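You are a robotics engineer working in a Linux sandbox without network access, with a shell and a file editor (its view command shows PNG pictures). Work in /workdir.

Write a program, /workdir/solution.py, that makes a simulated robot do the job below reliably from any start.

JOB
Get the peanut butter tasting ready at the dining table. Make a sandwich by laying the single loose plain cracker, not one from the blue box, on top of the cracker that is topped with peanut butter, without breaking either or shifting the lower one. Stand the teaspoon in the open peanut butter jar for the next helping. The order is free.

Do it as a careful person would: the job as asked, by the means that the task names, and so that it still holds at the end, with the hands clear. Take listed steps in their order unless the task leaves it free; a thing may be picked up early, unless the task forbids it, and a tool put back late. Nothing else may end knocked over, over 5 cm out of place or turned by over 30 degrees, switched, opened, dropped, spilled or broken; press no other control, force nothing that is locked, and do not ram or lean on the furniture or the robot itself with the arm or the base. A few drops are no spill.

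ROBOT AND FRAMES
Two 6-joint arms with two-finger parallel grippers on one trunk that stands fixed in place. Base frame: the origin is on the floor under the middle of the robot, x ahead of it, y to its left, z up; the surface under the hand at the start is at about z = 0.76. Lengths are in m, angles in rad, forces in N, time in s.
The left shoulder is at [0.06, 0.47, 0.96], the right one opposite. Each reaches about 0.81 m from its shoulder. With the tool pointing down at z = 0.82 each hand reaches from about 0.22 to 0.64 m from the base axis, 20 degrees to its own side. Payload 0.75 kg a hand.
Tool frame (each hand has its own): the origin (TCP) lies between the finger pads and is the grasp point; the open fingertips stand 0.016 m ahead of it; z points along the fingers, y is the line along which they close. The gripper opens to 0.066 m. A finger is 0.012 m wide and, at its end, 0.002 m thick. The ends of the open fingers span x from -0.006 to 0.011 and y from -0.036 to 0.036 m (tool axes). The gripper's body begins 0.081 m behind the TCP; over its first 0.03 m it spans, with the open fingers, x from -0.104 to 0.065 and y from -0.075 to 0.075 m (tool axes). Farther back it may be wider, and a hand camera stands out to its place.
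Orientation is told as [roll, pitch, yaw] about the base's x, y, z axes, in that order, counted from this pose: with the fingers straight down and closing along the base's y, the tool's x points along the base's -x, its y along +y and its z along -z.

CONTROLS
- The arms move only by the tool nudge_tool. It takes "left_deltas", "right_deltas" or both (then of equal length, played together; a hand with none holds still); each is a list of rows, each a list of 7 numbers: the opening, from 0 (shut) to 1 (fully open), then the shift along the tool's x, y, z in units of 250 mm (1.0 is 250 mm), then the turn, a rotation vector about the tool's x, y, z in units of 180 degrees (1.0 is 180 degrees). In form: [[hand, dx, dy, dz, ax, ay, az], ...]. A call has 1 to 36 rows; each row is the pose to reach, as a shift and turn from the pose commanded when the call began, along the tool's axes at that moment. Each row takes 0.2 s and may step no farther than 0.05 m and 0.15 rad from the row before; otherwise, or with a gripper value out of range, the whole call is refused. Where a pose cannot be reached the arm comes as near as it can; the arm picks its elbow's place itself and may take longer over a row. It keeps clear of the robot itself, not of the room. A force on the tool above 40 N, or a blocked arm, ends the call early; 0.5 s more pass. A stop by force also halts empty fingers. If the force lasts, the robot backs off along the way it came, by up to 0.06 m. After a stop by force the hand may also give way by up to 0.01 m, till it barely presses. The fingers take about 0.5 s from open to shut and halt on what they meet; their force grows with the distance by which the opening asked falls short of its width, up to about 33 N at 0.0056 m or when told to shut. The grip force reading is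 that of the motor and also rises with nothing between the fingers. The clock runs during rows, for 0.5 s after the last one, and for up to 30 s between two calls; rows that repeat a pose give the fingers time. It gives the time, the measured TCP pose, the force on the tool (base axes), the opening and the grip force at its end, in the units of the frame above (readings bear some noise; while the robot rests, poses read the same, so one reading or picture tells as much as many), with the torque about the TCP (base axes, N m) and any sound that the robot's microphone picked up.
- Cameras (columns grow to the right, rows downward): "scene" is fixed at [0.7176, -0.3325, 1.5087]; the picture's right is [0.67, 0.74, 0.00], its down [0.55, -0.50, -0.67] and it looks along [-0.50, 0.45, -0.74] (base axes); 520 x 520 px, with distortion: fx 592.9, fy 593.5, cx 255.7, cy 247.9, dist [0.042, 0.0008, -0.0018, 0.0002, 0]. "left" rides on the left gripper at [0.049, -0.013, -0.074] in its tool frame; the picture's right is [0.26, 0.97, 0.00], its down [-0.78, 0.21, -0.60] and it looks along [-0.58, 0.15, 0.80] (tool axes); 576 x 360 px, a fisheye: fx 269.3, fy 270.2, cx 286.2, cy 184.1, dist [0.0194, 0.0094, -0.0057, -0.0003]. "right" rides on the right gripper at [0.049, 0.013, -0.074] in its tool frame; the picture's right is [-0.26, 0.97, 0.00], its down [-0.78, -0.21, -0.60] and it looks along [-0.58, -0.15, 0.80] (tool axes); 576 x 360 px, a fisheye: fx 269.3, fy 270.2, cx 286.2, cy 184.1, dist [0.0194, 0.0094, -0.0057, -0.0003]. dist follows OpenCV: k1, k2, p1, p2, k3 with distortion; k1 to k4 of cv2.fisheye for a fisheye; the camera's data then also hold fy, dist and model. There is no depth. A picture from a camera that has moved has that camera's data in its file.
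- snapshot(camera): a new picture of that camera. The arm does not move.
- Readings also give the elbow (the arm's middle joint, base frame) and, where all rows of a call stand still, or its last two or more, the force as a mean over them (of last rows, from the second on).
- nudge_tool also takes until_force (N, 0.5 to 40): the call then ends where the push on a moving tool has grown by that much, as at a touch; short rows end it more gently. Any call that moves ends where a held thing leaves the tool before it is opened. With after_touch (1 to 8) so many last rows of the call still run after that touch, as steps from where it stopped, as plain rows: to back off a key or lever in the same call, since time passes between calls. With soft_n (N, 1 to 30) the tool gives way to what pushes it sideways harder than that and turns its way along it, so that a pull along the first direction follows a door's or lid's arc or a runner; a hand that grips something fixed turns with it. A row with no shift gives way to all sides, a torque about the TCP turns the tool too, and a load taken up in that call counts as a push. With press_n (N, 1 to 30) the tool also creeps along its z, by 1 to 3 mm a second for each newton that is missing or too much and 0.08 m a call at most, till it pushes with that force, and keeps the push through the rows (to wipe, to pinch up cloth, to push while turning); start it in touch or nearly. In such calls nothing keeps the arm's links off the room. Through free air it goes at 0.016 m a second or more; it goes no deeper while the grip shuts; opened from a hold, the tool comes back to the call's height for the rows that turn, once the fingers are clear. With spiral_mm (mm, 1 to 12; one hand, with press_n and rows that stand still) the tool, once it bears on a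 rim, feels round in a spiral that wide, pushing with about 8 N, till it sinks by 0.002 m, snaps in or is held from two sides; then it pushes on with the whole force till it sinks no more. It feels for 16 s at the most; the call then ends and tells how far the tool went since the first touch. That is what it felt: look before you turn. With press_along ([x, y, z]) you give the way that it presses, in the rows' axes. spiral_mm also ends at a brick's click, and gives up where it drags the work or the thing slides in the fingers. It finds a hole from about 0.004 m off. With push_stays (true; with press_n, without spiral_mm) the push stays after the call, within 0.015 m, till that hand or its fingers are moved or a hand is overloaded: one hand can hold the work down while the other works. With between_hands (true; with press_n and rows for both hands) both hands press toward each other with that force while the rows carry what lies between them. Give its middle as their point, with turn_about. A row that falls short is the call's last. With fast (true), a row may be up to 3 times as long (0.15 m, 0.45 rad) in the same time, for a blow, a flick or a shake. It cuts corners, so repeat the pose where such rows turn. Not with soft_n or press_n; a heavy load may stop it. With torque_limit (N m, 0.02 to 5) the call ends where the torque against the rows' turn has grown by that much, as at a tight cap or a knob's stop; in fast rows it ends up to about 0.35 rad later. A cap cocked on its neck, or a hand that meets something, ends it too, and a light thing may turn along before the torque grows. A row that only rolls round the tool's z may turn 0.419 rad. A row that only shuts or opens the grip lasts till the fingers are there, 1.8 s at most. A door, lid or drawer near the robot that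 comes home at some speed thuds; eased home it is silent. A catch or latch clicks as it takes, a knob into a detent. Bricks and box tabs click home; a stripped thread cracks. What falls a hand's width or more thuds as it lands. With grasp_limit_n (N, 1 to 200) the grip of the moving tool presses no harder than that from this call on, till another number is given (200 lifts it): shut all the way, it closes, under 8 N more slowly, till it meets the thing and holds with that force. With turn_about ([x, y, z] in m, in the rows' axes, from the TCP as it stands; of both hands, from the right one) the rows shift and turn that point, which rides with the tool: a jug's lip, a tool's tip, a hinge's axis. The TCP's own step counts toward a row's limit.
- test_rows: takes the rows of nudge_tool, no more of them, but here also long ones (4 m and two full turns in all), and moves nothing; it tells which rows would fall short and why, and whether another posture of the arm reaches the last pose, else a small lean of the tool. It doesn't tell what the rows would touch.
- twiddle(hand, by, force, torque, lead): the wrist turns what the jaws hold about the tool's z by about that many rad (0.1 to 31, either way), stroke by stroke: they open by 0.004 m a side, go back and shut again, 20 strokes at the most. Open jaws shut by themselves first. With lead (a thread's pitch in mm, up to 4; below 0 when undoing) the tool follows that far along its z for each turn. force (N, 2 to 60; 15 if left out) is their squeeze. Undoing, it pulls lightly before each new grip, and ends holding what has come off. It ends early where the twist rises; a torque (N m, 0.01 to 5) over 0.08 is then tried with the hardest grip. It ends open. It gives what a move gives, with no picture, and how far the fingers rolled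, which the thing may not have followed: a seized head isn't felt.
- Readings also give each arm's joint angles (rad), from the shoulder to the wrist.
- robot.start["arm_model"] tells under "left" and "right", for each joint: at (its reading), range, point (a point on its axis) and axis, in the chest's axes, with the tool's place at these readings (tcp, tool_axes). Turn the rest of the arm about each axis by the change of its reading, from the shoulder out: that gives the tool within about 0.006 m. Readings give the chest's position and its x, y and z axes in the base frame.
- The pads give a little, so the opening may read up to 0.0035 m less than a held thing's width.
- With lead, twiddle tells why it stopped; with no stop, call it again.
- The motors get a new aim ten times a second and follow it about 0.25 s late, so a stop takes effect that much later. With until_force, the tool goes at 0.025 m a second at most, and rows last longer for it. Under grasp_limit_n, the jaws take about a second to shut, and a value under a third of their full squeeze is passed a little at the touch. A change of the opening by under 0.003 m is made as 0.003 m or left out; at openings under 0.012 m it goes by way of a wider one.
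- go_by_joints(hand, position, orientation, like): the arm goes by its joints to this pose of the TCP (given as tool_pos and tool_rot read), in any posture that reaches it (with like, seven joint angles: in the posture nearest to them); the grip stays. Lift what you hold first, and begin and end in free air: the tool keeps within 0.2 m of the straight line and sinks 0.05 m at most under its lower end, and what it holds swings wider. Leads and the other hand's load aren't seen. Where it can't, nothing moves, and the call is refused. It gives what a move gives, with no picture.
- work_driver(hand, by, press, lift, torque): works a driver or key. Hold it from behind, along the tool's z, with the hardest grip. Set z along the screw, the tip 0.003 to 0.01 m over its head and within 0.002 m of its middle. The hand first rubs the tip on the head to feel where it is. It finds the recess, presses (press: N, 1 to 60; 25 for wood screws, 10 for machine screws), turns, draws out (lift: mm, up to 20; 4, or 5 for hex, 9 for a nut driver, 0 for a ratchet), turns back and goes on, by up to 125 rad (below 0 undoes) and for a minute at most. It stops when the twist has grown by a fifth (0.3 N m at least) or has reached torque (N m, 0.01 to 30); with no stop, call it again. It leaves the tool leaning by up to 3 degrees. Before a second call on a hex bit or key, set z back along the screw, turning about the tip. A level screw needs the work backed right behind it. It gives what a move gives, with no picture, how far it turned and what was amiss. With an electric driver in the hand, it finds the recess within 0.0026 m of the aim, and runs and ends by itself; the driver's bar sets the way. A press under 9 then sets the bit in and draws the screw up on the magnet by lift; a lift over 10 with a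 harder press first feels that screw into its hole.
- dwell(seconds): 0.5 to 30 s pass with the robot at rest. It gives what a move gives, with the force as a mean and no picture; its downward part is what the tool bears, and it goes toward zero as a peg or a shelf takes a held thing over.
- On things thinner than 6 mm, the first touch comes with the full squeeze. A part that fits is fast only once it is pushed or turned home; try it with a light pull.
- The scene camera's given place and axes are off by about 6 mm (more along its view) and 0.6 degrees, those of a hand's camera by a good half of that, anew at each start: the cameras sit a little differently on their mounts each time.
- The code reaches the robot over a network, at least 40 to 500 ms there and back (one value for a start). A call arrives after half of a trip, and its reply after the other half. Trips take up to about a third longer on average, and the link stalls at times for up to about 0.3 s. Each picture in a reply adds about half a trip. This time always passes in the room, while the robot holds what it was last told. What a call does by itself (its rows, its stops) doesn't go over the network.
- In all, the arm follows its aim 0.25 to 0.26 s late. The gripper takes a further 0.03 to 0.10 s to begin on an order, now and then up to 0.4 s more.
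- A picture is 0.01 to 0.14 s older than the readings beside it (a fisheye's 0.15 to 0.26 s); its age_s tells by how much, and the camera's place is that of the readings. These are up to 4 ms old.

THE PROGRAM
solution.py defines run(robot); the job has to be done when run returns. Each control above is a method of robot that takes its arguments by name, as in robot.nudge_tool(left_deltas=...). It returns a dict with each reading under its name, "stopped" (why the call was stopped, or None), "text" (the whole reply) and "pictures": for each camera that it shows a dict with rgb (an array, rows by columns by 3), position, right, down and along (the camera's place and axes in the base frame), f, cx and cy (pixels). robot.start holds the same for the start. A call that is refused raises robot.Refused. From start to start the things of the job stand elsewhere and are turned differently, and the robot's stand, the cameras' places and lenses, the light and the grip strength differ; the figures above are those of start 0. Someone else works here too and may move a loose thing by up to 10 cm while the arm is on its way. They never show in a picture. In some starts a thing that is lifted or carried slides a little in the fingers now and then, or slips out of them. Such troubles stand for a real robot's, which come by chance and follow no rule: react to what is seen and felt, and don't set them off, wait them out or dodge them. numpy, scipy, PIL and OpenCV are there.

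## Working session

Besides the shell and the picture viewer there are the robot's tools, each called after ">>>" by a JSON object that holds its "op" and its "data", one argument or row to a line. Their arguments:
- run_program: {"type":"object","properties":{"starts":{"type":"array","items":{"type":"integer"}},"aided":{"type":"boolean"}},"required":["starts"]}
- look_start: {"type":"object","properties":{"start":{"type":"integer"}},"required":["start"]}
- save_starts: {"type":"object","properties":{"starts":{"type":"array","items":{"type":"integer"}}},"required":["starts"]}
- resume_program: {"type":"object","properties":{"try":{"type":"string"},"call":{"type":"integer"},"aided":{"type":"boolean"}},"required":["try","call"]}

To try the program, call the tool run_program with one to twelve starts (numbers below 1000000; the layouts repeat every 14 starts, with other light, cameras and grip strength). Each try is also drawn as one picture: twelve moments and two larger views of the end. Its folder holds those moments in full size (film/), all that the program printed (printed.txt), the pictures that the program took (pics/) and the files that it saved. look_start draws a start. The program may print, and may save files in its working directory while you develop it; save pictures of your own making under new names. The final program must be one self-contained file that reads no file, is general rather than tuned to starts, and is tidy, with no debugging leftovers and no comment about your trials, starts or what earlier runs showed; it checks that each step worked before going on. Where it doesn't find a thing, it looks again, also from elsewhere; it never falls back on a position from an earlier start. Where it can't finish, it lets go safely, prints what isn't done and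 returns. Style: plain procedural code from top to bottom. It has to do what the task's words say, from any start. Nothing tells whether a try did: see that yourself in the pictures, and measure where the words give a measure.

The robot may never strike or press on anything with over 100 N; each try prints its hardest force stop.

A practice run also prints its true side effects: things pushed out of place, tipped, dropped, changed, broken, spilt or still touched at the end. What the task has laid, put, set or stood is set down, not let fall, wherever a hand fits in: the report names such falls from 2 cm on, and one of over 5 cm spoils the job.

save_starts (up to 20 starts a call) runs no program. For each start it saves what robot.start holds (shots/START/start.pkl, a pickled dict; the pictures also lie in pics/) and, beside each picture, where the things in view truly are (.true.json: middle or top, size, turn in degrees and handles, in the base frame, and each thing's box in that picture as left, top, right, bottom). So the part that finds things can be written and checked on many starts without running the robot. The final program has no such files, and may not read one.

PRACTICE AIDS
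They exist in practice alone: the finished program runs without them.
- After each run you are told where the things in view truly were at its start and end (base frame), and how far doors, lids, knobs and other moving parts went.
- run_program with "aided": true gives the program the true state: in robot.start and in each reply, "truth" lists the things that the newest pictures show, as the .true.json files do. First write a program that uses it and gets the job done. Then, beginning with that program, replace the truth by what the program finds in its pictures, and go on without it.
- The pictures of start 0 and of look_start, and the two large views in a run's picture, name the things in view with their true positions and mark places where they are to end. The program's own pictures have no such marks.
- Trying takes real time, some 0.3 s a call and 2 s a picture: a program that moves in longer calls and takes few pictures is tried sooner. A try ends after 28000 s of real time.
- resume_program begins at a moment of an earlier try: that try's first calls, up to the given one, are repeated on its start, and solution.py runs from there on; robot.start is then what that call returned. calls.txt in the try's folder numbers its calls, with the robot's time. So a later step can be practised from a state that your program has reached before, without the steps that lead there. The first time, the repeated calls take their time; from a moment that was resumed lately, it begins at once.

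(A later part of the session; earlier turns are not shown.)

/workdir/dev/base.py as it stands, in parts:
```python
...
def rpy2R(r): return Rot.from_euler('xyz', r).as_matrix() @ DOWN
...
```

View /workdir/pics/a.png

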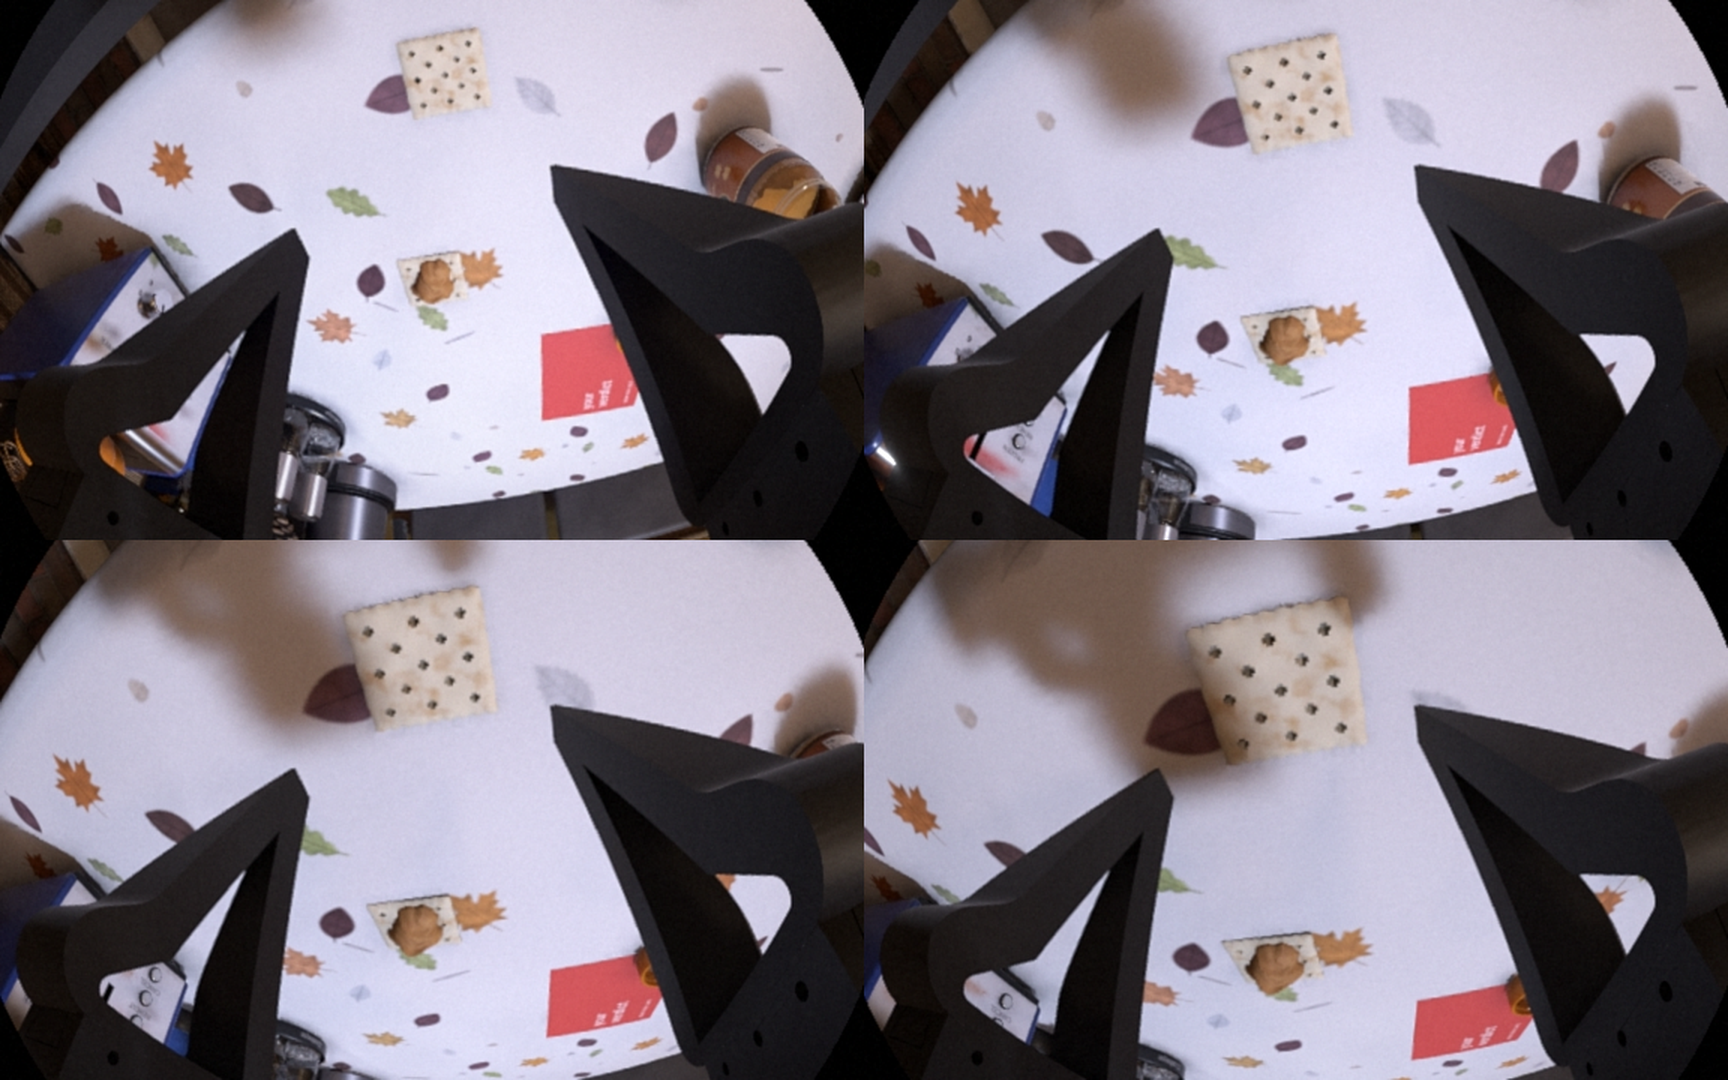

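```bash
cd /workdir/dev && cat > geo.py <<'E'
import numpy as np, cv2
from scipy.spatial.transform import Rotation as Rot
from scipy.optimize import least_squares
JOINTS=[0,1,3,4,5,6]
def rotv(w): return cv2.Rodrigues(np.asarray(w,float))[0]
def vrot(R): return Rot.from_matrix(R).as_rotvec()
def make_arm(start,h):
    m=start['arm_model'][h]; c=np.array(start['chest position'])
    return dict(at=np.array(m['at'])[JOINTS],range=np.array(m['range'])[JOINTS],point=np.array(m['point'])[JOINTS]+c,
        axis=np.array([np.array(m['axis'][j])/np.linalg.norm(m['axis'][j]) for j in JOINTS]),tcp=np.array(m['tcp'])+c,R=Rot.from_matrix(np.array(m['tool_axes']).T).as_matrix())
def fk(arm,q,jac=False):
    R=np.eye(3); t=np.zeros(3); ax=[]; pt=[]
    for j in range(6):
        ax.append(R@arm['axis'][j]); pt.append(R@arm['point'][j]+t)
        Q=rotv(arm['axis'][j]*(q[j]-arm['at'][j]))
        t=t+R@(arm['point'][j]-Q@arm['point'][j]); R=R@Q
    p=R@arm['tcp']+t
    if jac:
        ax=np.array(ax); return p,R@arm['R'],np.vstack([np.cross(ax,p-np.array(pt)).T,ax.T])
    return p,R@arm['R']
def ik(arm,p,R,q):
    q=np.array(q,float)
    for _ in range(60):
        p0,R0,J=fk(arm,q,True); e=np.r_[p-p0,vrot(R@R0.T)]
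        if np.abs(e).max()<1e-6: break
        d=J.T@np.linalg.solve(J@J.T+1e-5*np.eye(6),e)
        q+=d*min(1,0.4/np.abs(d).max())
    return q,np.abs(e).max()
def cam_of(pic):
    return dict(p=np.array(pic['position'],float),R=Rot.from_matrix(np.array([pic['right'],pic['down'],pic['along']]).T).as_matrix(),
        f=np.array([pic['f'],pic['fy']]),c=np.array([pic['cx'],pic['cy']]),dist=np.array(pic['dist']),fish=pic['model']=='fisheye',rgb=pic['rgb'])
def project(cam,P):
    X=(np.asarray(P,float)-cam['p'])@cam['R']; k=cam['dist']
    if cam['fish']:
        r=np.hypot(X[...,0],X[...,1])+1e-12; t=np.arctan2(r,X[...,2]); t2=np.minimum(t,1.4)**2
        xy=X[...,:2]*(t*(1+t2*(k[0]+t2*(k[1]+t2*(k[2]+t2*k[3]))))/r)[...,None]
    else:
        z=np.maximum(X[...,2],1e-3); x=X[...,0]/z; y=X[...,1]/z; r2=np.minimum(x*x+y*y,2.0); g=1+r2*(k[0]+r2*(k[1]+r2*k[4]))
        xy=np.stack([x*g+2*k[2]*x*y+k[3]*(r2+2*x*x),y*g+k[2]*(r2+2*y*y)+2*k[3]*x*y],-1)
    return xy*cam['f']+cam['c']
def rays(cam,uv):
    uv=np.asarray(uv,float); K=np.array([[cam['f'][0],0,cam['c'][0]],[0,cam['f'][1],cam['c'][1]],[0,0,1]])
    und=cv2.fisheye.undistortPoints if cam['fish'] else cv2.undistortPoints
    xy=und(uv.reshape(-1,1,2),K,cam['dist']).reshape(uv.shape)
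    d=np.concatenate([xy,np.ones(xy.shape[:-1]+(1,))],-1)@cam['R'].T
    return d/np.linalg.norm(d,axis=-1,keepdims=True)
def on_plane(cam,uv,z):
    d=rays(cam,uv); return cam['p']+d*((z-cam['p'][2])/d[...,2:])
E
cat > a1.py <<'E'
exec(open('base.py').read()); exec(open('geo.py').read())
L=pickle.load(open('../runs/002_start0/log.pkl','rb'))
st=L[0][1]; arm=make_arm(st,'right'); R=rpy2R([0,0,np.radians(-11)]); P=np.array([.316,-.064,0])
print(arm)
for tag,r in L[2:]:
    if 'right_tool_pos' not in r: continue
    q=np.array(r['right_joint angles'])[JOINTS]
    p=P+([0,0,float(tag[1:])] if tag[0]=='z' else np.array(eval(tag))+[0,0,.81])
    qc,e=ik(arm,p,R,q)
    pf,Rf=fk(arm,q)
    print(f'{tag:16s}',np.round(qc*1000),np.round((q-qc)*1000,1),np.round((pf-r['right_tool_pos'])*1000,1))
print([ (k,v) for k,v in L[3][1].items() if k not in('pictures','truth')], L[3][1]['pictures']['right']['age_s'])
E
python3 a1.py
```

```text
{'at': array([1.0421, 0.1688, 1.3231, 0.001 , 1.6621, 1.0404]), 'range': array([[-3.0543,  3.0543],
       [-1.8151,  1.2217],
       [ 0.0349,  3.1067],
       [-3.0543,  3.0543],
       [-1.8326,  2.1991],
       [-3.0543,  3.0543]]), 'point': array([[ 0.0601, -0.4701,  0.9121],
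       [ 0.0601, -0.4701,  0.9602],
       [ 0.1151, -0.3759,  1.2459],
       [ 0.2157, -0.2037,  1.2617],
       [ 0.266 , -0.1177,  1.2696],
       [ 0.2652, -0.1187,  1.1648]]), 'axis': array([[ 0.    ,  0.    ,  1.    ],
       [-0.8635,  0.5043,  0.    ],
       [-0.8635,  0.5043,  0.    ],
       [ 0.5028,  0.8608,  0.0788],
       [-0.8635,  0.5043,  0.0011],
       [-0.0071, -0.0101, -0.9999]]), 'tcp': array([ 0.2646, -0.1197,  1.0699]), 'R': array([[-1.    , -0.0011, -0.0063],
       [-0.0011,  0.9999, -0.0101],
       [ 0.0063, -0.0101, -0.9999]])}
z0.95            [1008.  454. 1299.    1. 1390. 1199.] [ -3.3 -10.6   3.5   1.2  10.1 -12.4] [-0.3  0.   0.1]
z0.88            [1008.  522. 1427.    1. 1193. 1199.] [ -3.3 -12.3  -7.8   1.1   4.2  -7.2] [ 0.8 -0.   0.8]
z0.84            [1008.  580. 1473.    1. 1090. 1199.] [-1.3 -8.6 -8.5  1.1  3.2 -7.1] [ 0.4 -0.3  0.2]
z0.81            [1008.  630. 1494.    1. 1017. 1199.] [ -1.3  -9.2 -16.5   1.   10.7  -7. ] [ 0.6 -0.2  0.2]
[0.002, 0, 0]    [1005.  633. 1489.    1. 1020. 1196.] [  2.2  -8.3 -10.7   1.    5.   -3.5] [0.3 0.  0.1]
[0.004, 0, 0]    [1001.  636. 1483.    1. 1023. 1192.] [ 3.7 -9.4 -4.8  1.   2.2 -0. ] [ 0.4 -0.   0.3]
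[0.006, 0, 0]    [ 998.  640. 1477.    1. 1026. 1189.] [  4.2 -11.5   1.1   1.   -0.6   0.5] [-0.2  0.2  0.6]
[0.008, 0, 0]    [ 994.  643. 1471.    1. 1028. 1185.] [  3.7 -12.7   7.1   1.   -3.4  -0.1] [ 0.5 -0.3  0.6]
[0.004, 0, 0]    [1001.  636. 1483.    1. 1023. 1192.] [-1.3 -4.4 -5.8  1.   2.2 -7. ] [-0.1  0.1  0.1]
[0, 0, 0]        [1008.  630. 1494.    1. 1017. 1199.] [-3.3  1.8 -7.5  1.   5.7 -7. ] [-0.  -0.4 -0.2]
[0, 0.002, 0]    [1011.  635. 1485.    1. 1022. 1201.] [-5.5 -3.1  1.7  1.   1.4 -9.2] [ 0.1 -0.3 -0.2]
[0, 0.004, 0]    [1013.  640. 1476.    1. 1026. 1203.] [-3.7 -8.   2.   1.  -1.  -7.4] [0.  0.4 0.1]
[0, 0.008, 0]    [1017.  650. 1457.    1. 1035. 1208.] [-5.1 -9.   1.9  1.  -1.8 -8.8] [ 0.5  0.1 -0.1]
[0, 0, 0]        [1008.  630. 1494.    1. 1017. 1199.] [  2.7  10.8 -16.5   1.    7.7  -2. ] [0.2 0.1 0.2]
[0, 0, 0.002]    [1008.  627. 1493.    1. 1022. 1199.] [  2.7  14.4 -11.3   1.    3.   -2. ] [-0.5 -0.3 -0.2]
[0, 0, 0.004]    [1008.  623. 1492.    1. 1027. 1199.] [  2.7  17.9 -10.1   1.   -1.7  -2. ] [-0.3  0.1 -0. ]
[0, 0, 0.008]    [1008.  616. 1490.    1. 1036. 1199.] [ 2.7 24.9 -5.6  1.  -6.2 -2. ] [-0.6 -0.4 -0.3]
[0, 0, 0.012]    [1008.  609. 1487.    1. 1046. 1199.] [ 2.7 29.8 -1.9  1.1 -8.8 -2.1] [-0.4  0.1  0.3]
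[0, 0, 0.006]    [1008.  620. 1491.    1. 1031. 1199.] [ 2.7 19.4  0.1  1.  -0.5 -2. ] [-0.6  0.2 -0.1]
[0, 0, 0]        [1008.  630. 1494.    1. 1017. 1199.] [ 2.7  8.8 -2.5  1.   1.7 -2. ] [-0.4  0.5 -0. ]
[('stopped', None), ('text', 'taken'), ('taken', '')] 0.232
```

```bash
cd /workdir/dev && cat > loc.py <<'E'
TABLE=0.76
def top_view(cam,x0,y0,nx,ny,res,z,img=None):
    """The picture as seen from straight above, on the level z. Rows run along x, columns along y."""
    X,Y=np.meshgrid(x0+res*np.arange(nx),y0+res*np.arange(ny),indexing='ij')
    uv=project(cam,np.stack([X,Y,np.full_like(X,z)],-1)).astype(np.float32)
    img=cam['rgb'].astype(np.float32) if img is None else img
    h,w=img.shape[:2]
    ok=(uv[...,0]>1)&(uv[...,0]<w-2)&(uv[...,1]>1)&(uv[...,1]<h-2)
    return cv2.remap(img,uv[...,0],uv[...,1],cv2.INTER_LINEAR,borderMode=cv2.BORDER_REPLICATE),ok
def blur(a,s): return cv2.GaussianBlur(a,(0,0),s)
GRID=(0.10,-0.65,500,870,0.0015)
def print_image(cam):
    v,ok=top_view(cam,*GRID,TABLE)
    g=np.log(v[...,2]*0.6+v[...,1]*0.4+25)
    f=blur(g,0.8)-blur(g,3.5)
    return f*ok,ok,v
def make_map(cam):
    f,ok,v=print_image(cam)
    lum=v.mean(2); white=np.percentile(lum[ok],85)
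    cloth=cv2.morphologyEx((lum>0.5*white).astype(np.uint8)*ok,cv2.MORPH_CLOSE,np.ones((25,25),np.uint8))
    cloth=cv2.erode(cloth*ok,np.ones((25,25),np.uint8))
    s=blur(cv2.cornerMinEigenVal(f,9),3)*cloth
    pk=np.argwhere((s==cv2.dilate(s,np.ones((19,19),np.uint8)))&(s>0.015*s.max()))
    pk=pk[(pk.min(1)>60)&(pk[:,0]<GRID[2]-60)&(pk[:,1]<GRID[3]-60)]
    return dict(f=f,marks=pk,v=v)
def match_marks(M,cam,reach,least):
    f,ok,v=print_image(cam); H=14; out=[]
    for i,j in M['marks']:
        if not ok[i,j]: continue
        s=cv2.matchTemplate(f[i-H-reach:i+H+reach+1,j-H-reach:j+H+reach+1],M['f'][i-H:i+H+1,j-H:j+H+1],cv2.TM_CCOEFF_NORMED)
        a,b=np.unravel_index(np.argmax(s[1:-1,1:-1]),(2*reach-1,2*reach-1)); a+=1;b+=1
        if s[a,b]<least: continue
        da=np.clip((s[a+1,b]-s[a-1,b])/(2*(2*s[a,b]-s[a+1,b]-s[a-1,b])+1e-9),-1,1); db=np.clip((s[a,b+1]-s[a,b-1])/(2*(2*s[a,b]-s[a,b+1]-s[a,b-1])+1e-9),-1,1)
        out.append([i,j,i+a+da-reach,j+b+db-reach,s[a,b]])
    out=np.array(out).reshape(-1,5)
    w=lambda g:np.c_[GRID[0]+GRID[4]*g[:,0],GRID[1]+GRID[4]*g[:,1],np.full(len(g),TABLE)]
    d=w(out[:,2:4])-cam['p']
    return w(out[:,:2]),(d/np.linalg.norm(d,axis=1,keepdims=True))@cam['R'],out[:,4]
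def shifted(cam,x): return dict(cam,p=cam['p']+x[:3],R=rotv(x[3:])@cam['R'])
def mark_errors(cam,P,d):
    D=d@cam['R'].T; t=(TABLE-cam['p'][2])/np.minimum(D[:,2:],-0.05)
    e=(cam['p']+D*t-P)[:,:2]
    return e/(0.0004+0.003*t*t/(cam['p'][2]-TABLE)*0.4)
def fit_pose(cam,P,d,sig,x0=None):
    r=least_squares(lambda x:np.r_[mark_errors(shifted(cam,x),P,d).ravel(),x/sig],np.zeros(6) if x0 is None else x0,x_scale=sig,method='lm')
    return r
def locate(M,cam,sig=np.array([.012]*3+[.06]*3),verbose=False):
    rng=np.random.default_rng(0); c=cam; x=np.zeros(6)
    for reach,least,tol in ((36,0.5,5),(8,0.6,3),(4,0.65,2.5)):
        P,d,s=match_marks(M,c,reach,least)
        if len(P)<3: return None
        best=None
        for k in range(60 if reach>20 else 15):
            i=rng.choice(len(P),3,replace=False,p=s**6/np.sum(s**6))
            r=fit_pose(cam,P[i],d[i],sig,x)
            e=np.linalg.norm(mark_errors(shifted(cam,r.x),P,d),axis=1)
            cost=np.sum(np.minimum(e/tol,1)**2)+0.1*np.sum((r.x/sig)**2)
            if best is None or cost<best[0]: best=(cost,e<tol)
        good=best[1]
        for k in range(2):
            if good.sum()<3: return None
            r=fit_pose(cam,P[good],d[good],sig,x)
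            e=np.linalg.norm(mark_errors(shifted(cam,r.x),P,d),axis=1); good=e<tol
        x=r.x; c=shifted(cam,x)
        if verbose: print(reach,len(P),good.sum(),np.round(x[:3]*1000,1),np.round(np.degrees(x[3:]),2),np.sqrt(np.mean(e[good]**2)))
    sd=np.sqrt(np.diag(np.linalg.inv(r.jac.T@r.jac)))
    return c,x,sd,good.sum(),len(P),np.sqrt(np.mean(e[good]**2)),P[good],d[good]
E
cat > a2.py <<'E'
for f in ('base','geo','loc'): exec(open(f+'.py').read())
def rep(tag,o):
    if o is None: print(tag,'FAIL'); return
    c,x,sd,n,m,rms=o[:6]
    print(f'{tag:12s} n={n}/{m} rms={rms:.2f}',np.round(x[:3]*1000,1),np.round(np.degrees(x[3:]),2),'sd',np.round(sd[:3]*1000,1),np.round(np.degrees(sd[3:]),2))
L=pickle.load(open('../runs/002_start0/log.pkl','rb'))
M=make_map(cam_of(L[0][1]['pictures']['scene']))
v=M['v'].astype(np.uint8).copy()
for i,j in M['marks']: cv2.circle(v,(j,i),14,(255,0,0),1)
cv2.imwrite('../pics/a.png',v[...,::-1])
for tag,r in L:
    if 'right' in r['pictures']:
        t=time.time(); rep(tag,locate(M,cam_of(r['pictures']['right'])))
print(time.time()-t)
for s in range(20):
    st=pickle.load(open(f'../shots/{s}/start.pkl','rb'))
    M=make_map(cam_of(st['pictures']['scene']))
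    for h in ('left','right'): rep(f'{s} {h}',locate(M,cam_of(st['pictures'][h])))
E
python3 a2.py
```

```text
start        n=29/31 rms=0.68 [  4.4   2.8 -10.9] [-2.47 -1.78  2.18] sd [1.2 0.9 0.8] [0.11 0.18 0.07]
z0.95        n=21/22 rms=0.59 [-2.1  1.6 -5.9] [-2.77 -2.03  3.27] sd [1.  0.9 0.6] [0.14 0.19 0.09]
z0.88        n=18/19 rms=0.62 [ 1.5  3.  -4.8] [-2.85 -1.72  2.9 ] sd [0.7 0.8 0.6] [0.16 0.15 0.1 ]
z0.84        n=17/18 rms=0.70 [ 1.9  2.9 -4.6] [-2.84 -1.61  3.02] sd [0.5 0.6 0.5] [0.12 0.13 0.11]
z0.81        n=16/17 rms=0.95 [ 0.7  1.6 -3.5] [-2.76 -1.69  3.31] sd [0.7 0.6 1. ] [0.2  0.18 0.15]
0.2535536289215088
0 left       n=31/35 rms=0.58 [ 2.5 -1.7 -1.6] [-0.89  2.51 -0.57] sd [0.7 0.8 0.4] [0.09 0.11 0.05]
0 right      n=29/31 rms=0.68 [  4.4   2.8 -10.9] [-2.47 -1.78  2.18] sd [1.2 0.9 0.8] [0.11 0.18 0.07]
1 left       n=30/33 rms=0.60 [13.9 -5.5  5.1] [-3.55  3.27  0.8 ] sd [0.9 0.7 0.4] [0.07 0.14 0.05]
1 right      n=22/27 rms=0.37 [ 8.1 -7.7 -1.2] [-0.54  0.84  1.97] sd [2.7 1.3 1. ] [0.14 0.35 0.07]
2 left       n=15/22 rms=0.79 [-2.7 -4.6 -3.3] [ 3.88 -0.94  1.25] sd [3.  1.9 0.9] [0.21 0.42 0.08]
2 right      n=21/22 rms=1.10 [-16.8 -12.4  18.8] [ 5.47 -0.5   0.48] sd [2.  1.2 0.9] [0.16 0.29 0.08]
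3 left       n=21/23 rms=0.53 [ 6.2 -0.9  0.3] [ 2.47 -2.52 -1.07] sd [1.  0.9 0.5] [0.09 0.14 0.06]
3 right      n=31/36 rms=0.60 [ 6.9 -5.8  5.5] [1.83 2.24 0.57] sd [1.1 1.  0.6] [0.09 0.14 0.05]
4 left       n=15/15 rms=0.79 [-3.4 -0.1  7.6] [ 0.78  2.08 -2.41] sd [2.5 1.3 0.7] [0.16 0.37 0.08]
4 right      n=26/29 rms=0.74 [-4.3  3.6 -2.2] [-0.84 -1.87  1.28] sd [2.1 1.3 0.8] [0.12 0.26 0.07]
5 left       n=22/26 rms=1.23 [-19.7  -3.4   6.6] [-2.37 -0.87 -0.48] sd [0.9 1.  0.5] [0.1  0.12 0.06]
5 right      n=18/22 rms=0.95 [-12.   -9.2   7.4] [-2.09  0.9  -1.55] sd [2.4 1.2 0.9] [0.15 0.35 0.09]
6 left       n=33/34 rms=1.14 [ -0.5 -14.8  -7.3] [ 2.24 -3.19  0.88] sd [0.6 0.7 0.4] [0.06 0.08 0.05]
6 right      n=15/18 rms=0.71 [ 2.  -0.5 -3.9] [-5.74 -1.49 -3.07] sd [3.4 2.7 2. ] [0.39 0.49 0.13]
7 left       n=15/16 rms=0.87 [ 8.6  5.8 -6.5] [-0.1  -1.87  0.5 ] sd [2.6 1.9 1.6] [0.29 0.4  0.09]
7 right      n=29/32 rms=0.62 [ 10.9   9.1 -14.4] [-0.89 -2.23  3.18] sd [1.4 1.1 0.7] [0.12 0.19 0.07]
8 left       n=22/28 rms=1.26 [35.7 -9.7 -2.9] [-0.04  2.65  1.22] sd [1.4 1.4 1.5] [0.18 0.19 0.1 ]
8 right      n=29/32 rms=1.14 [ 29.4 -13.   -4.8] [3.06 1.32 1.63] sd [1.3 1.  0.8] [0.1  0.17 0.06]
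9 left       n=27/29 rms=0.77 [ -9.  -10.2   1.3] [-0.97 -0.37  2.34] sd [0.8 0.9 0.6] [0.09 0.11 0.06]
9 right      n=22/24 rms=0.52 [-4.  -6.5  7. ] [-2.22 -0.07  5.66] sd [3.1 1.4 1.5] [0.16 0.37 0.09]
10 left      n=33/36 rms=0.69 [5.8 6.7 1.4] [1.88 3.61 1.55] sd [0.7 0.8 0.4] [0.08 0.1  0.05]
10 right     n=27/28 rms=0.58 [ 0.9 -4.   4.5] [-2.07  0.41  2.71] sd [2.4 1.1 1.1] [0.11 0.3  0.07]
11 left      n=32/33 rms=0.55 [-2.6  4.6  7.7] [0.04 3.13 1.05] sd [0.6 0.7 0.4] [0.07 0.08 0.05]
11 right     n=16/18 rms=0.50 [2.8 2.3 4.1] [-1.02 -0.34  1.47] sd [1.2 3.3 1.2] [0.44 0.18 0.12]
12 left      n=23/27 rms=0.93 [-1.7  1.6 -3.3] [ 3.22 -5.67 -2.97] sd [0.8 1.2 0.7] [0.12 0.12 0.07]
12 right     n=23/25 rms=0.64 [6.5 2.2 6.9] [ 1.12 -1.02 -3.4 ] sd [1.7 1.6 0.6] [0.19 0.22 0.08]
13 left      n=15/17 rms=0.44 [0.3 2.5 4.6] [ 2.49 -0.66  0.73] sd [2.4 1.5 0.9] [0.19 0.35 0.1 ]
13 right     n=25/29 rms=0.48 [-3.   4.5  1.6] [-3.82 -0.92 -2.88] sd [1.8 1.2 0.6] [0.16 0.27 0.07]
14 left      n=15/18 rms=0.64 [1.3 2.2 0.6] [-1.18  2.35 -0.8 ] sd [2.  1.7 0.8] [0.2  0.3  0.08]
14 right     n=28/31 rms=0.57 [-3.9  1.6 -6.2] [-2.56 -1.37  1.47] sd [1.4 1.1 0.7] [0.12 0.2  0.07]
15 left      n=32/36 rms=0.69 [ 1.9  9.6 12. ] [-3.41  2.84  0.17] sd [1.1 0.9 0.6] [0.08 0.14 0.05]
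15 right     n=23/25 rms=0.87 [ 4.6 -4.5 -0.5] [-0.61  0.11  2.13] sd [1.9 1.4 0.9] [0.17 0.26 0.08]
16 left      n=32/40 rms=0.73 [ 0.5 -4.6 -1.6] [ 3.91 -2.06  1.89] sd [0.7 0.9 0.5] [0.09 0.1  0.05]
16 right     n=17/18 rms=0.66 [-5.  -3.9  3.3] [4.77 1.   1.18] sd [4.1 1.  1.7] [0.14 0.65 0.09]
17 left      n=24/28 rms=0.49 [-0.9 -2.  -3. ] [ 1.32 -3.05 -1.14] sd [0.9 1.1 0.7] [0.11 0.12 0.06]
17 right     n=29/35 rms=0.49 [ 5.8  1.8 -4.4] [1.58 1.51 0.03] sd [1.4 0.8 0.6] [0.09 0.2  0.06]
18 left      n=25/38 rms=1.17 [-20.3 -10.7  15.3] [ 1.34  2.21 -3.31] sd [1.  1.  0.9] [0.12 0.14 0.07]
18 right     n=25/27 rms=1.19 [-23.8 -13.8   7.9] [-2.3  -1.39  1.13] sd [1.6 1.4 1. ] [0.15 0.2  0.07]
19 left      n=35/37 rms=1.12 [ 6.8  5.1 -0.7] [-1.87 -1.03 -0.39] sd [0.9 1.  0.6] [0.09 0.12 0.05]
19 right     n=23/30 rms=0.81 [11.2  0.9 -1.7] [-0.97  0.58 -1.81] sd [2.2 1.3 0.8] [0.12 0.28 0.07]
```

View /workdir/pics/a.png

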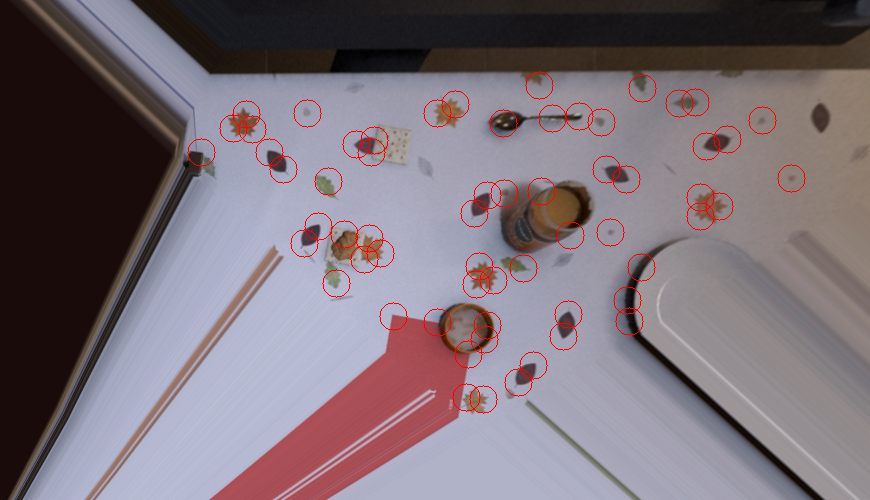

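```bash
cd /workdir/dev && cat > a3.py <<'E'
for f in ('base','geo'): exec(open(f+'.py').read())
tiles=[]
for s in (0,3,4):
  st=pickle.load(open(f'../shots/{s}/start.pkl','rb'))
  row=[]
  for h in ('left','right'):
    c=cam_of(st['pictures'][h]); p=np.array(st[h+'_tool_pos']); R=rpy2R(st[h+'_tool_rot'])
    print(s,h,R.T@(c['p']-p),(R.T@c['R']).T.ravel(),c['f'],c['c'])
    for sy in (-1,1):
        P=np.array([[x,sy*0.033,0.016] for x in (-0.006,0.006)])
        uv=project(c,p+P@R.T); m=uv.mean(0).astype(int)
        im=(255*(c['rgb']/255.)**0.6).astype(np.uint8)[m[1]-30:m[1]+40,m[0]-35:m[0]+35]
        im=cv2.resize(im,None,fx=5,fy=5,interpolation=cv2.INTER_CUBIC)
        for u in uv: cv2.circle(im,tuple(((u-m+[35,30]+.5)*5).astype(int)),3,(255,0,0),-1)
        row.append(im)
  tiles.append(np.hstack(row))
cv2.imwrite('../pics/a.png',np.vstack(tiles)[...,::-1])
E
python3 a3.py
```

```text
0 left [ 0.049  -0.0132 -0.073 ] [ 0.2549  0.967  -0.001  -0.776   0.2039 -0.5969 -0.577   0.153   0.8023] [269.3 270.2] [286.2 184.1]
0 right [ 0.0478  0.0113 -0.0744] [-0.2571  0.9664 -0.0019 -0.7754 -0.2075 -0.5964 -0.5768 -0.1519  0.8027] [269.3 270.2] [286.2 184.1]
3 left [ 0.0483 -0.0128 -0.073 ] [ 0.2566  0.9665 -0.0001 -0.7747  0.2056 -0.598  -0.5779  0.1535  0.8015] [269.3 270.2] [286.2 184.1]
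3 right [ 0.0499  0.0142 -0.0745] [-0.2564  0.9666  0.0004 -0.775  -0.2054 -0.5977 -0.5776 -0.1535  0.8017] [269.3 270.2] [286.2 184.1]
4 left [ 0.0488 -0.0133 -0.0729] [ 0.2548  0.967  -0.0008 -0.7752  0.2038 -0.5979 -0.578   0.153   0.8016] [269.3 270.2] [286.2 184.1]
4 right [ 0.0476  0.0119 -0.0738] [-0.2564  0.9666 -0.0006 -0.7754 -0.2061 -0.5968 -0.577  -0.1526  0.8024] [269.3 270.2] [286.2 184.1]
```

View /workdir/pics/a.png

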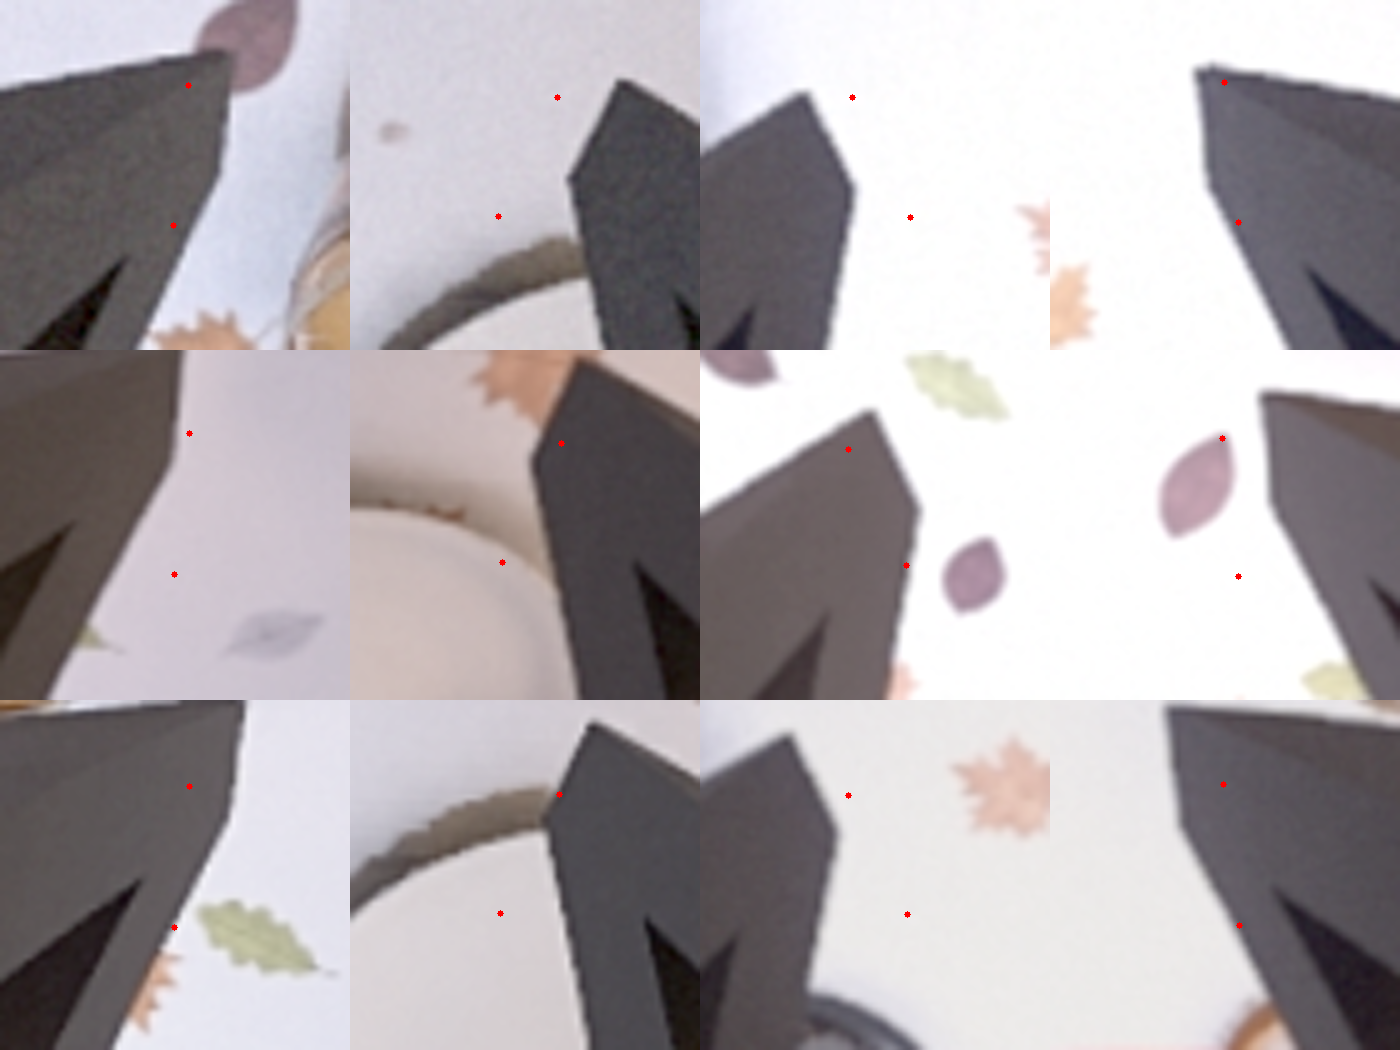

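>>> {"op": "save_starts", "data": {
  "starts": [20,21,22,23,24,25,26,27,28,29,30,31,32,33,34,35,36,37,38,39]
}}

```text
shots/20: start.pkl, pics/000_scene.true.json, pics/000_right.true.json, pics/000_left.true.json
shots/21: start.pkl, pics/000_scene.true.json, pics/000_right.true.json, pics/000_left.true.json
shots/22: start.pkl, pics/000_scene.true.json, pics/000_right.true.json, pics/000_left.true.json
shots/23: start.pkl, pics/000_scene.true.json, pics/000_right.true.json, pics/000_left.true.json
shots/24: start.pkl, pics/000_scene.true.json, pics/000_right.true.json, pics/000_left.true.json
shots/25: start.pkl, pics/000_scene.true.json, pics/000_right.true.json, pics/000_left.true.json
shots/26: start.pkl, pics/000_scene.true.json, pics/000_right.true.json, pics/000_left.true.json
shots/27: start.pkl, pics/000_scene.true.json, pics/000_right.true.json, pics/000_left.true.json
shots/28: start.pkl, pics/000_scene.true.json, pics/000_right.true.json, pics/000_left.true.json
shots/29: start.pkl, pics/000_scene.true.json, pics/000_right.true.json, pics/000_left.true.json
shots/30: start.pkl, pics/000_scene.true.json, pics/000_right.true.json, pics/000_left.true.json
shots/31: start.pkl, pics/000_scene.true.json, pics/000_right.true.json, pics/000_left.true.json
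shots/32: start.pkl, pics/000_scene.true.json, pics/000_right.true.json, pics/000_left.true.json
shots/33: start.pkl, pics/000_scene.true.json, pics/000_right.true.json, pics/000_left.true.json
shots/34: start.pkl, pics/000_scene.true.json, pics/000_right.true.json, pics/000_left.true.json
shots/35: start.pkl, pics/000_scene.true.json, pics/000_right.true.json, pics/000_left.true.json
shots/36: start.pkl, pics/000_scene.true.json, pics/000_right.true.json, pics/000_left.true.json
shots/37: start.pkl, pics/000_scene.true.json, pics/000_right.true.json, pics/000_left.true.json
shots/38: start.pkl, pics/000_scene.true.json, pics/000_right.true.json, pics/000_left.true.json
shots/39: start.pkl, pics/000_scene.true.json, pics/000_right.true.json, pics/000_left.true.json
```

>>> {"op": "save_starts", "data": {
  "starts": [40,41,42,43,44,45,46,47,48,49,50,51,52,53,54,55,56,57,58,59]
}}

```text
shots/40: start.pkl, pics/000_scene.true.json, pics/000_right.true.json, pics/000_left.true.json
shots/41: start.pkl, pics/000_scene.true.json, pics/000_right.true.json, pics/000_left.true.json
shots/42: start.pkl, pics/000_scene.true.json, pics/000_right.true.json, pics/000_left.true.json
shots/43: start.pkl, pics/000_scene.true.json, pics/000_right.true.json, pics/000_left.true.json
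shots/44: start.pkl, pics/000_scene.true.json, pics/000_right.true.json, pics/000_left.true.json
shots/45: start.pkl, pics/000_scene.true.json, pics/000_right.true.json, pics/000_left.true.json
shots/46: start.pkl, pics/000_scene.true.json, pics/000_right.true.json, pics/000_left.true.json
shots/47: start.pkl, pics/000_scene.true.json, pics/000_right.true.json, pics/000_left.true.json
shots/48: start.pkl, pics/000_scene.true.json, pics/000_right.true.json, pics/000_left.true.json
shots/49: start.pkl, pics/000_scene.true.json, pics/000_right.true.json, pics/000_left.true.json
shots/50: start.pkl, pics/000_scene.true.json, pics/000_right.true.json, pics/000_left.true.json
shots/51: start.pkl, pics/000_scene.true.json, pics/000_right.true.json, pics/000_left.true.json
shots/52: start.pkl, pics/000_scene.true.json, pics/000_right.true.json, pics/000_left.true.json
shots/53: start.pkl, pics/000_scene.true.json, pics/000_right.true.json, pics/000_left.true.json
shots/54: start.pkl, pics/000_scene.true.json, pics/000_right.true.json, pics/000_left.true.json
shots/55: start.pkl, pics/000_scene.true.json, pics/000_right.true.json, pics/000_left.true.json
shots/56: start.pkl, pics/000_scene.true.json, pics/000_right.true.json, pics/000_left.true.json
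shots/57: start.pkl, pics/000_scene.true.json, pics/000_right.true.json, pics/000_left.true.json
shots/58: start.pkl, pics/000_scene.true.json, pics/000_right.true.json, pics/000_left.true.json
shots/59: start.pkl, pics/000_scene.true.json, pics/000_right.true.json, pics/000_left.true.json
```

```bash
cd /workdir/dev && cat > a4.py <<'E'
for f in ('base','geo','loc'): exec(open(f+'.py').read())
from scipy.ndimage import map_coordinates
N=60
ST=[pickle.load(open(f'../shots/{s}/start.pkl','rb')) for s in range(N)]
mount={}
for h in ('left','right'):
    ps=[];Rs=[]
    for st in ST:
        c=cam_of(st['pictures'][h]); p=np.array(st[h+'_tool_pos']); R=rpy2R(st[h+'_tool_rot'])
        ps.append(R.T@(c['p']-p)); Rs.append(R.T@c['R'])
    mount[h]=(np.mean(ps,0),Rot.from_matrix(Rs).mean().as_matrix()); print(h,mount[h][0],np.std(ps,0),mount[h][1].T, set(tuple(st['pictures'][h][k] for k in('f','cx','cy')) for st in ST).__len__())
def outline(m):
    xa,xb,ka,ma,kb=m; L=0.02; P=[];T=[]
    for s in (-1,1):
        pts=np.array([[xa+ka*L,s*(0.033+ma*L),0.016-L],[xa,s*0.033,0.016],[xb,s*0.033,0.016],[xb-kb*L,s*0.033,0.016-L]])
        for a,b in zip(pts[:-1],pts[1:]):
            for t in np.linspace(0.15,0.85,8): P.append(a+t*(b-a)); T.append((b-a)*s)
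    return np.array(P),np.array(T)
def proj_n(c,P,T):
    u=project(c,P); t=project(c,P+0.01*T)-u; t/=np.linalg.norm(t,axis=-1,keepdims=True)
    return u,np.stack([-t[...,1],t[...,0]],-1)
def samp(g,u): return map_coordinates(g,[u[...,1],u[...,0]],order=1,mode='nearest')
m=np.array([0.006,-0.004,0.3,0.5,0.3])
cams=[]
for st in ST:
    for h in ('left','right'):
        c=cam_of(st['pictures'][h]); c['p'],c['R']=mount[h]; c['g']=np.sqrt(c['rgb'].astype(np.float32).mean(2)); cams.append(c)
offs=np.zeros((len(cams),3))
for it in range(4):
    P,T=outline(m); E=[]
    for k,c in enumerate(cams):
        if it<2:
            g=blur(c['g'],1.5); r=np.arange(-10,11)*0.001
            G=np.stack(np.meshgrid(r,r,r[::2]),-1).reshape(-1,1,3)
            u,n=proj_n(c,P-G,T[None]); sc=(samp(g,u+3*n)-samp(g,u-3*n)).mean(1); offs[k]=G[np.argmax(sc),0]
        u,n=proj_n(c,P-offs[k],T); ts=np.arange(-6,6.01,0.25)
        pr=samp(blur(c['g']**2,0.7),u[:,None]+ts[None,:,None]*n[:,None]); d=np.gradient(pr,axis=1); b=np.argmax(d,1)
        w=np.maximum(d-0.6*d.max(1,keepdims=True),0)*(np.abs(ts-ts[b][:,None])<2); t=(w*ts).sum(1)/(w.sum(1)+1e-9)
        E.append((u+t[:,None]*n,n))
    def res1(k,P,T,o):
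        u,n=proj_n(cams[k],P-o,T); return ((u-E[k][0])*n).sum(1)
    def res(m):
        P,T=outline(m); out=[]
        for k in range(len(cams)):
            o=offs[k].copy()
            for _ in range(3):
                r=res1(k,P,T,o); J=np.array([(res1(k,P,T,o+e)-r)/1e-5 for e in np.eye(3)*1e-5]).T; w=1/np.sqrt(1+(r/0.7)**2)
                o-=np.linalg.lstsq(J*w[:,None],r*w,rcond=None)[0]
            out.append(o); 
        O=np.array(out); res.O=O
        return np.r_[np.concatenate([res1(k,P,T,O[k]) for k in range(len(cams))]),O[:,0].mean()*1e5,(m[3]-0.5)*3]
    r=least_squares(res,m,x_scale=[.001,.001,.1,.1,.1],loss='soft_l1',diff_step=1e-3,max_nfev=8); m=r.x; res(m); offs=res.O
    print(m,np.median(np.abs(r.fun)),'mean L',offs[0::2].mean(0)*1000,'R',offs[1::2].mean(0)*1000,'sd',offs.std(0)*1000,'max',np.abs(offs).max(0)*1000)
print(np.round([np.median(np.abs(x)) for x in r.fun[:-2].reshape(len(cams),-1)],2))
print(np.round(np.median(r.fun[:-2].reshape(len(cams),-1)[0::2],0),2))
E
time python3 a4.py
```

```text
left [ 0.0486 -0.0129 -0.0733] [0.0003 0.0003 0.0002] [[ 0.2561  0.9667 -0.0002]
 [-0.7756  0.2053 -0.5969]
 [-0.577   0.153   0.8023]] 1
right [ 0.0485  0.0129 -0.0742] [0.001  0.0011 0.0002] [[-0.2563  0.9666 -0.0001]
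 [-0.7755 -0.2057 -0.5968]
 [-0.5769 -0.1529  0.8024]] 1
[ 0.0084 -0.0019  0.168   0.5382  0.1886] 0.29792619045753366 mean L [-0.8113  0.62    0.0969] R [-0.2896 -0.1349 -0.6858] sd [2.6265 2.0517 3.2632] max [ 6.6016  5.7747 11.4841]
[ 0.0089 -0.0015  0.1677  0.5465  0.1756] 0.27154312699076943 mean L [-0.2236  0.5989  0.0422] R [ 0.1829 -0.0455 -0.4742] sd [2.6761 2.0235 3.147 ] max [ 6.2459  5.7997 10.6541]
[ 0.0089 -0.0015  0.1689  0.535   0.1786] 0.27140208530353616 mean L [-0.2024  0.5862  0.0079] R [ 0.203  -0.0362 -0.5027] sd [2.6716 2.0285 3.1499] max [ 6.251   5.7756 10.7004]
[ 0.0089 -0.0015  0.1678  0.5376  0.1783] 0.26984235325036704 mean L [-0.2007  0.5856  0.0067] R [ 0.2034 -0.0338 -0.51  ] sd [2.6695 2.0305 3.1489] max [ 6.2482  5.7703 10.7044]
[0.23 0.19 1.08 0.16 0.18 0.27 0.22 0.19 0.67 0.42 0.15 0.12 0.21 0.43 0.34 0.34 0.31 0.29 0.18 0.31 0.2  0.31 0.25 0.43 0.16 0.23 0.14 0.1  0.33 0.35 0.24
 0.13 0.21 0.15 0.16 0.25 0.21 0.33 0.21 0.14 0.33 0.36 0.63 0.14 0.49 0.33 0.22 0.19 0.36 0.58 0.17 0.27 0.24 0.19 0.23 0.35 0.25 0.17 0.39 0.44 0.28 0.32
 0.67 0.38 0.21 0.18 0.17 0.24 0.14 0.28 0.34 0.5  0.23 0.49 0.2  0.21 0.29 0.19 0.36 0.33 0.2  0.16 0.21 0.39 0.68 0.43 0.26 0.34 0.23 0.16 0.17 0.2  0.22
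 0.19 0.22 0.31 0.15 0.41 0.29 0.2  0.3  0.31 0.13 0.15 0.22 0.54 0.21 0.26 0.21 0.29 0.27 0.3  0.21 0.22 0.27 0.24 0.57 0.58 0.67 0.33]
[ 0.08  0.01 -0.06 -0.1  -0.13 -0.15 -0.15 -0.21 -0.31 -0.23 -0.29 -0.3  -0.37 -0.39 -0.39 -0.39 -0.13  0.01  0.17  0.34  0.52  0.72  0.92  1.13 -0.03 -0.07
 -0.02  0.05  0.08  0.11  0.15  0.28  0.17  0.16  0.18  0.17  0.19  0.16  0.18  0.19  0.07  0.02 -0.08 -0.14 -0.23 -0.35 -0.43 -0.53]
real	0m22.884s
user	0m21.138s
sys	0m1.817s
```

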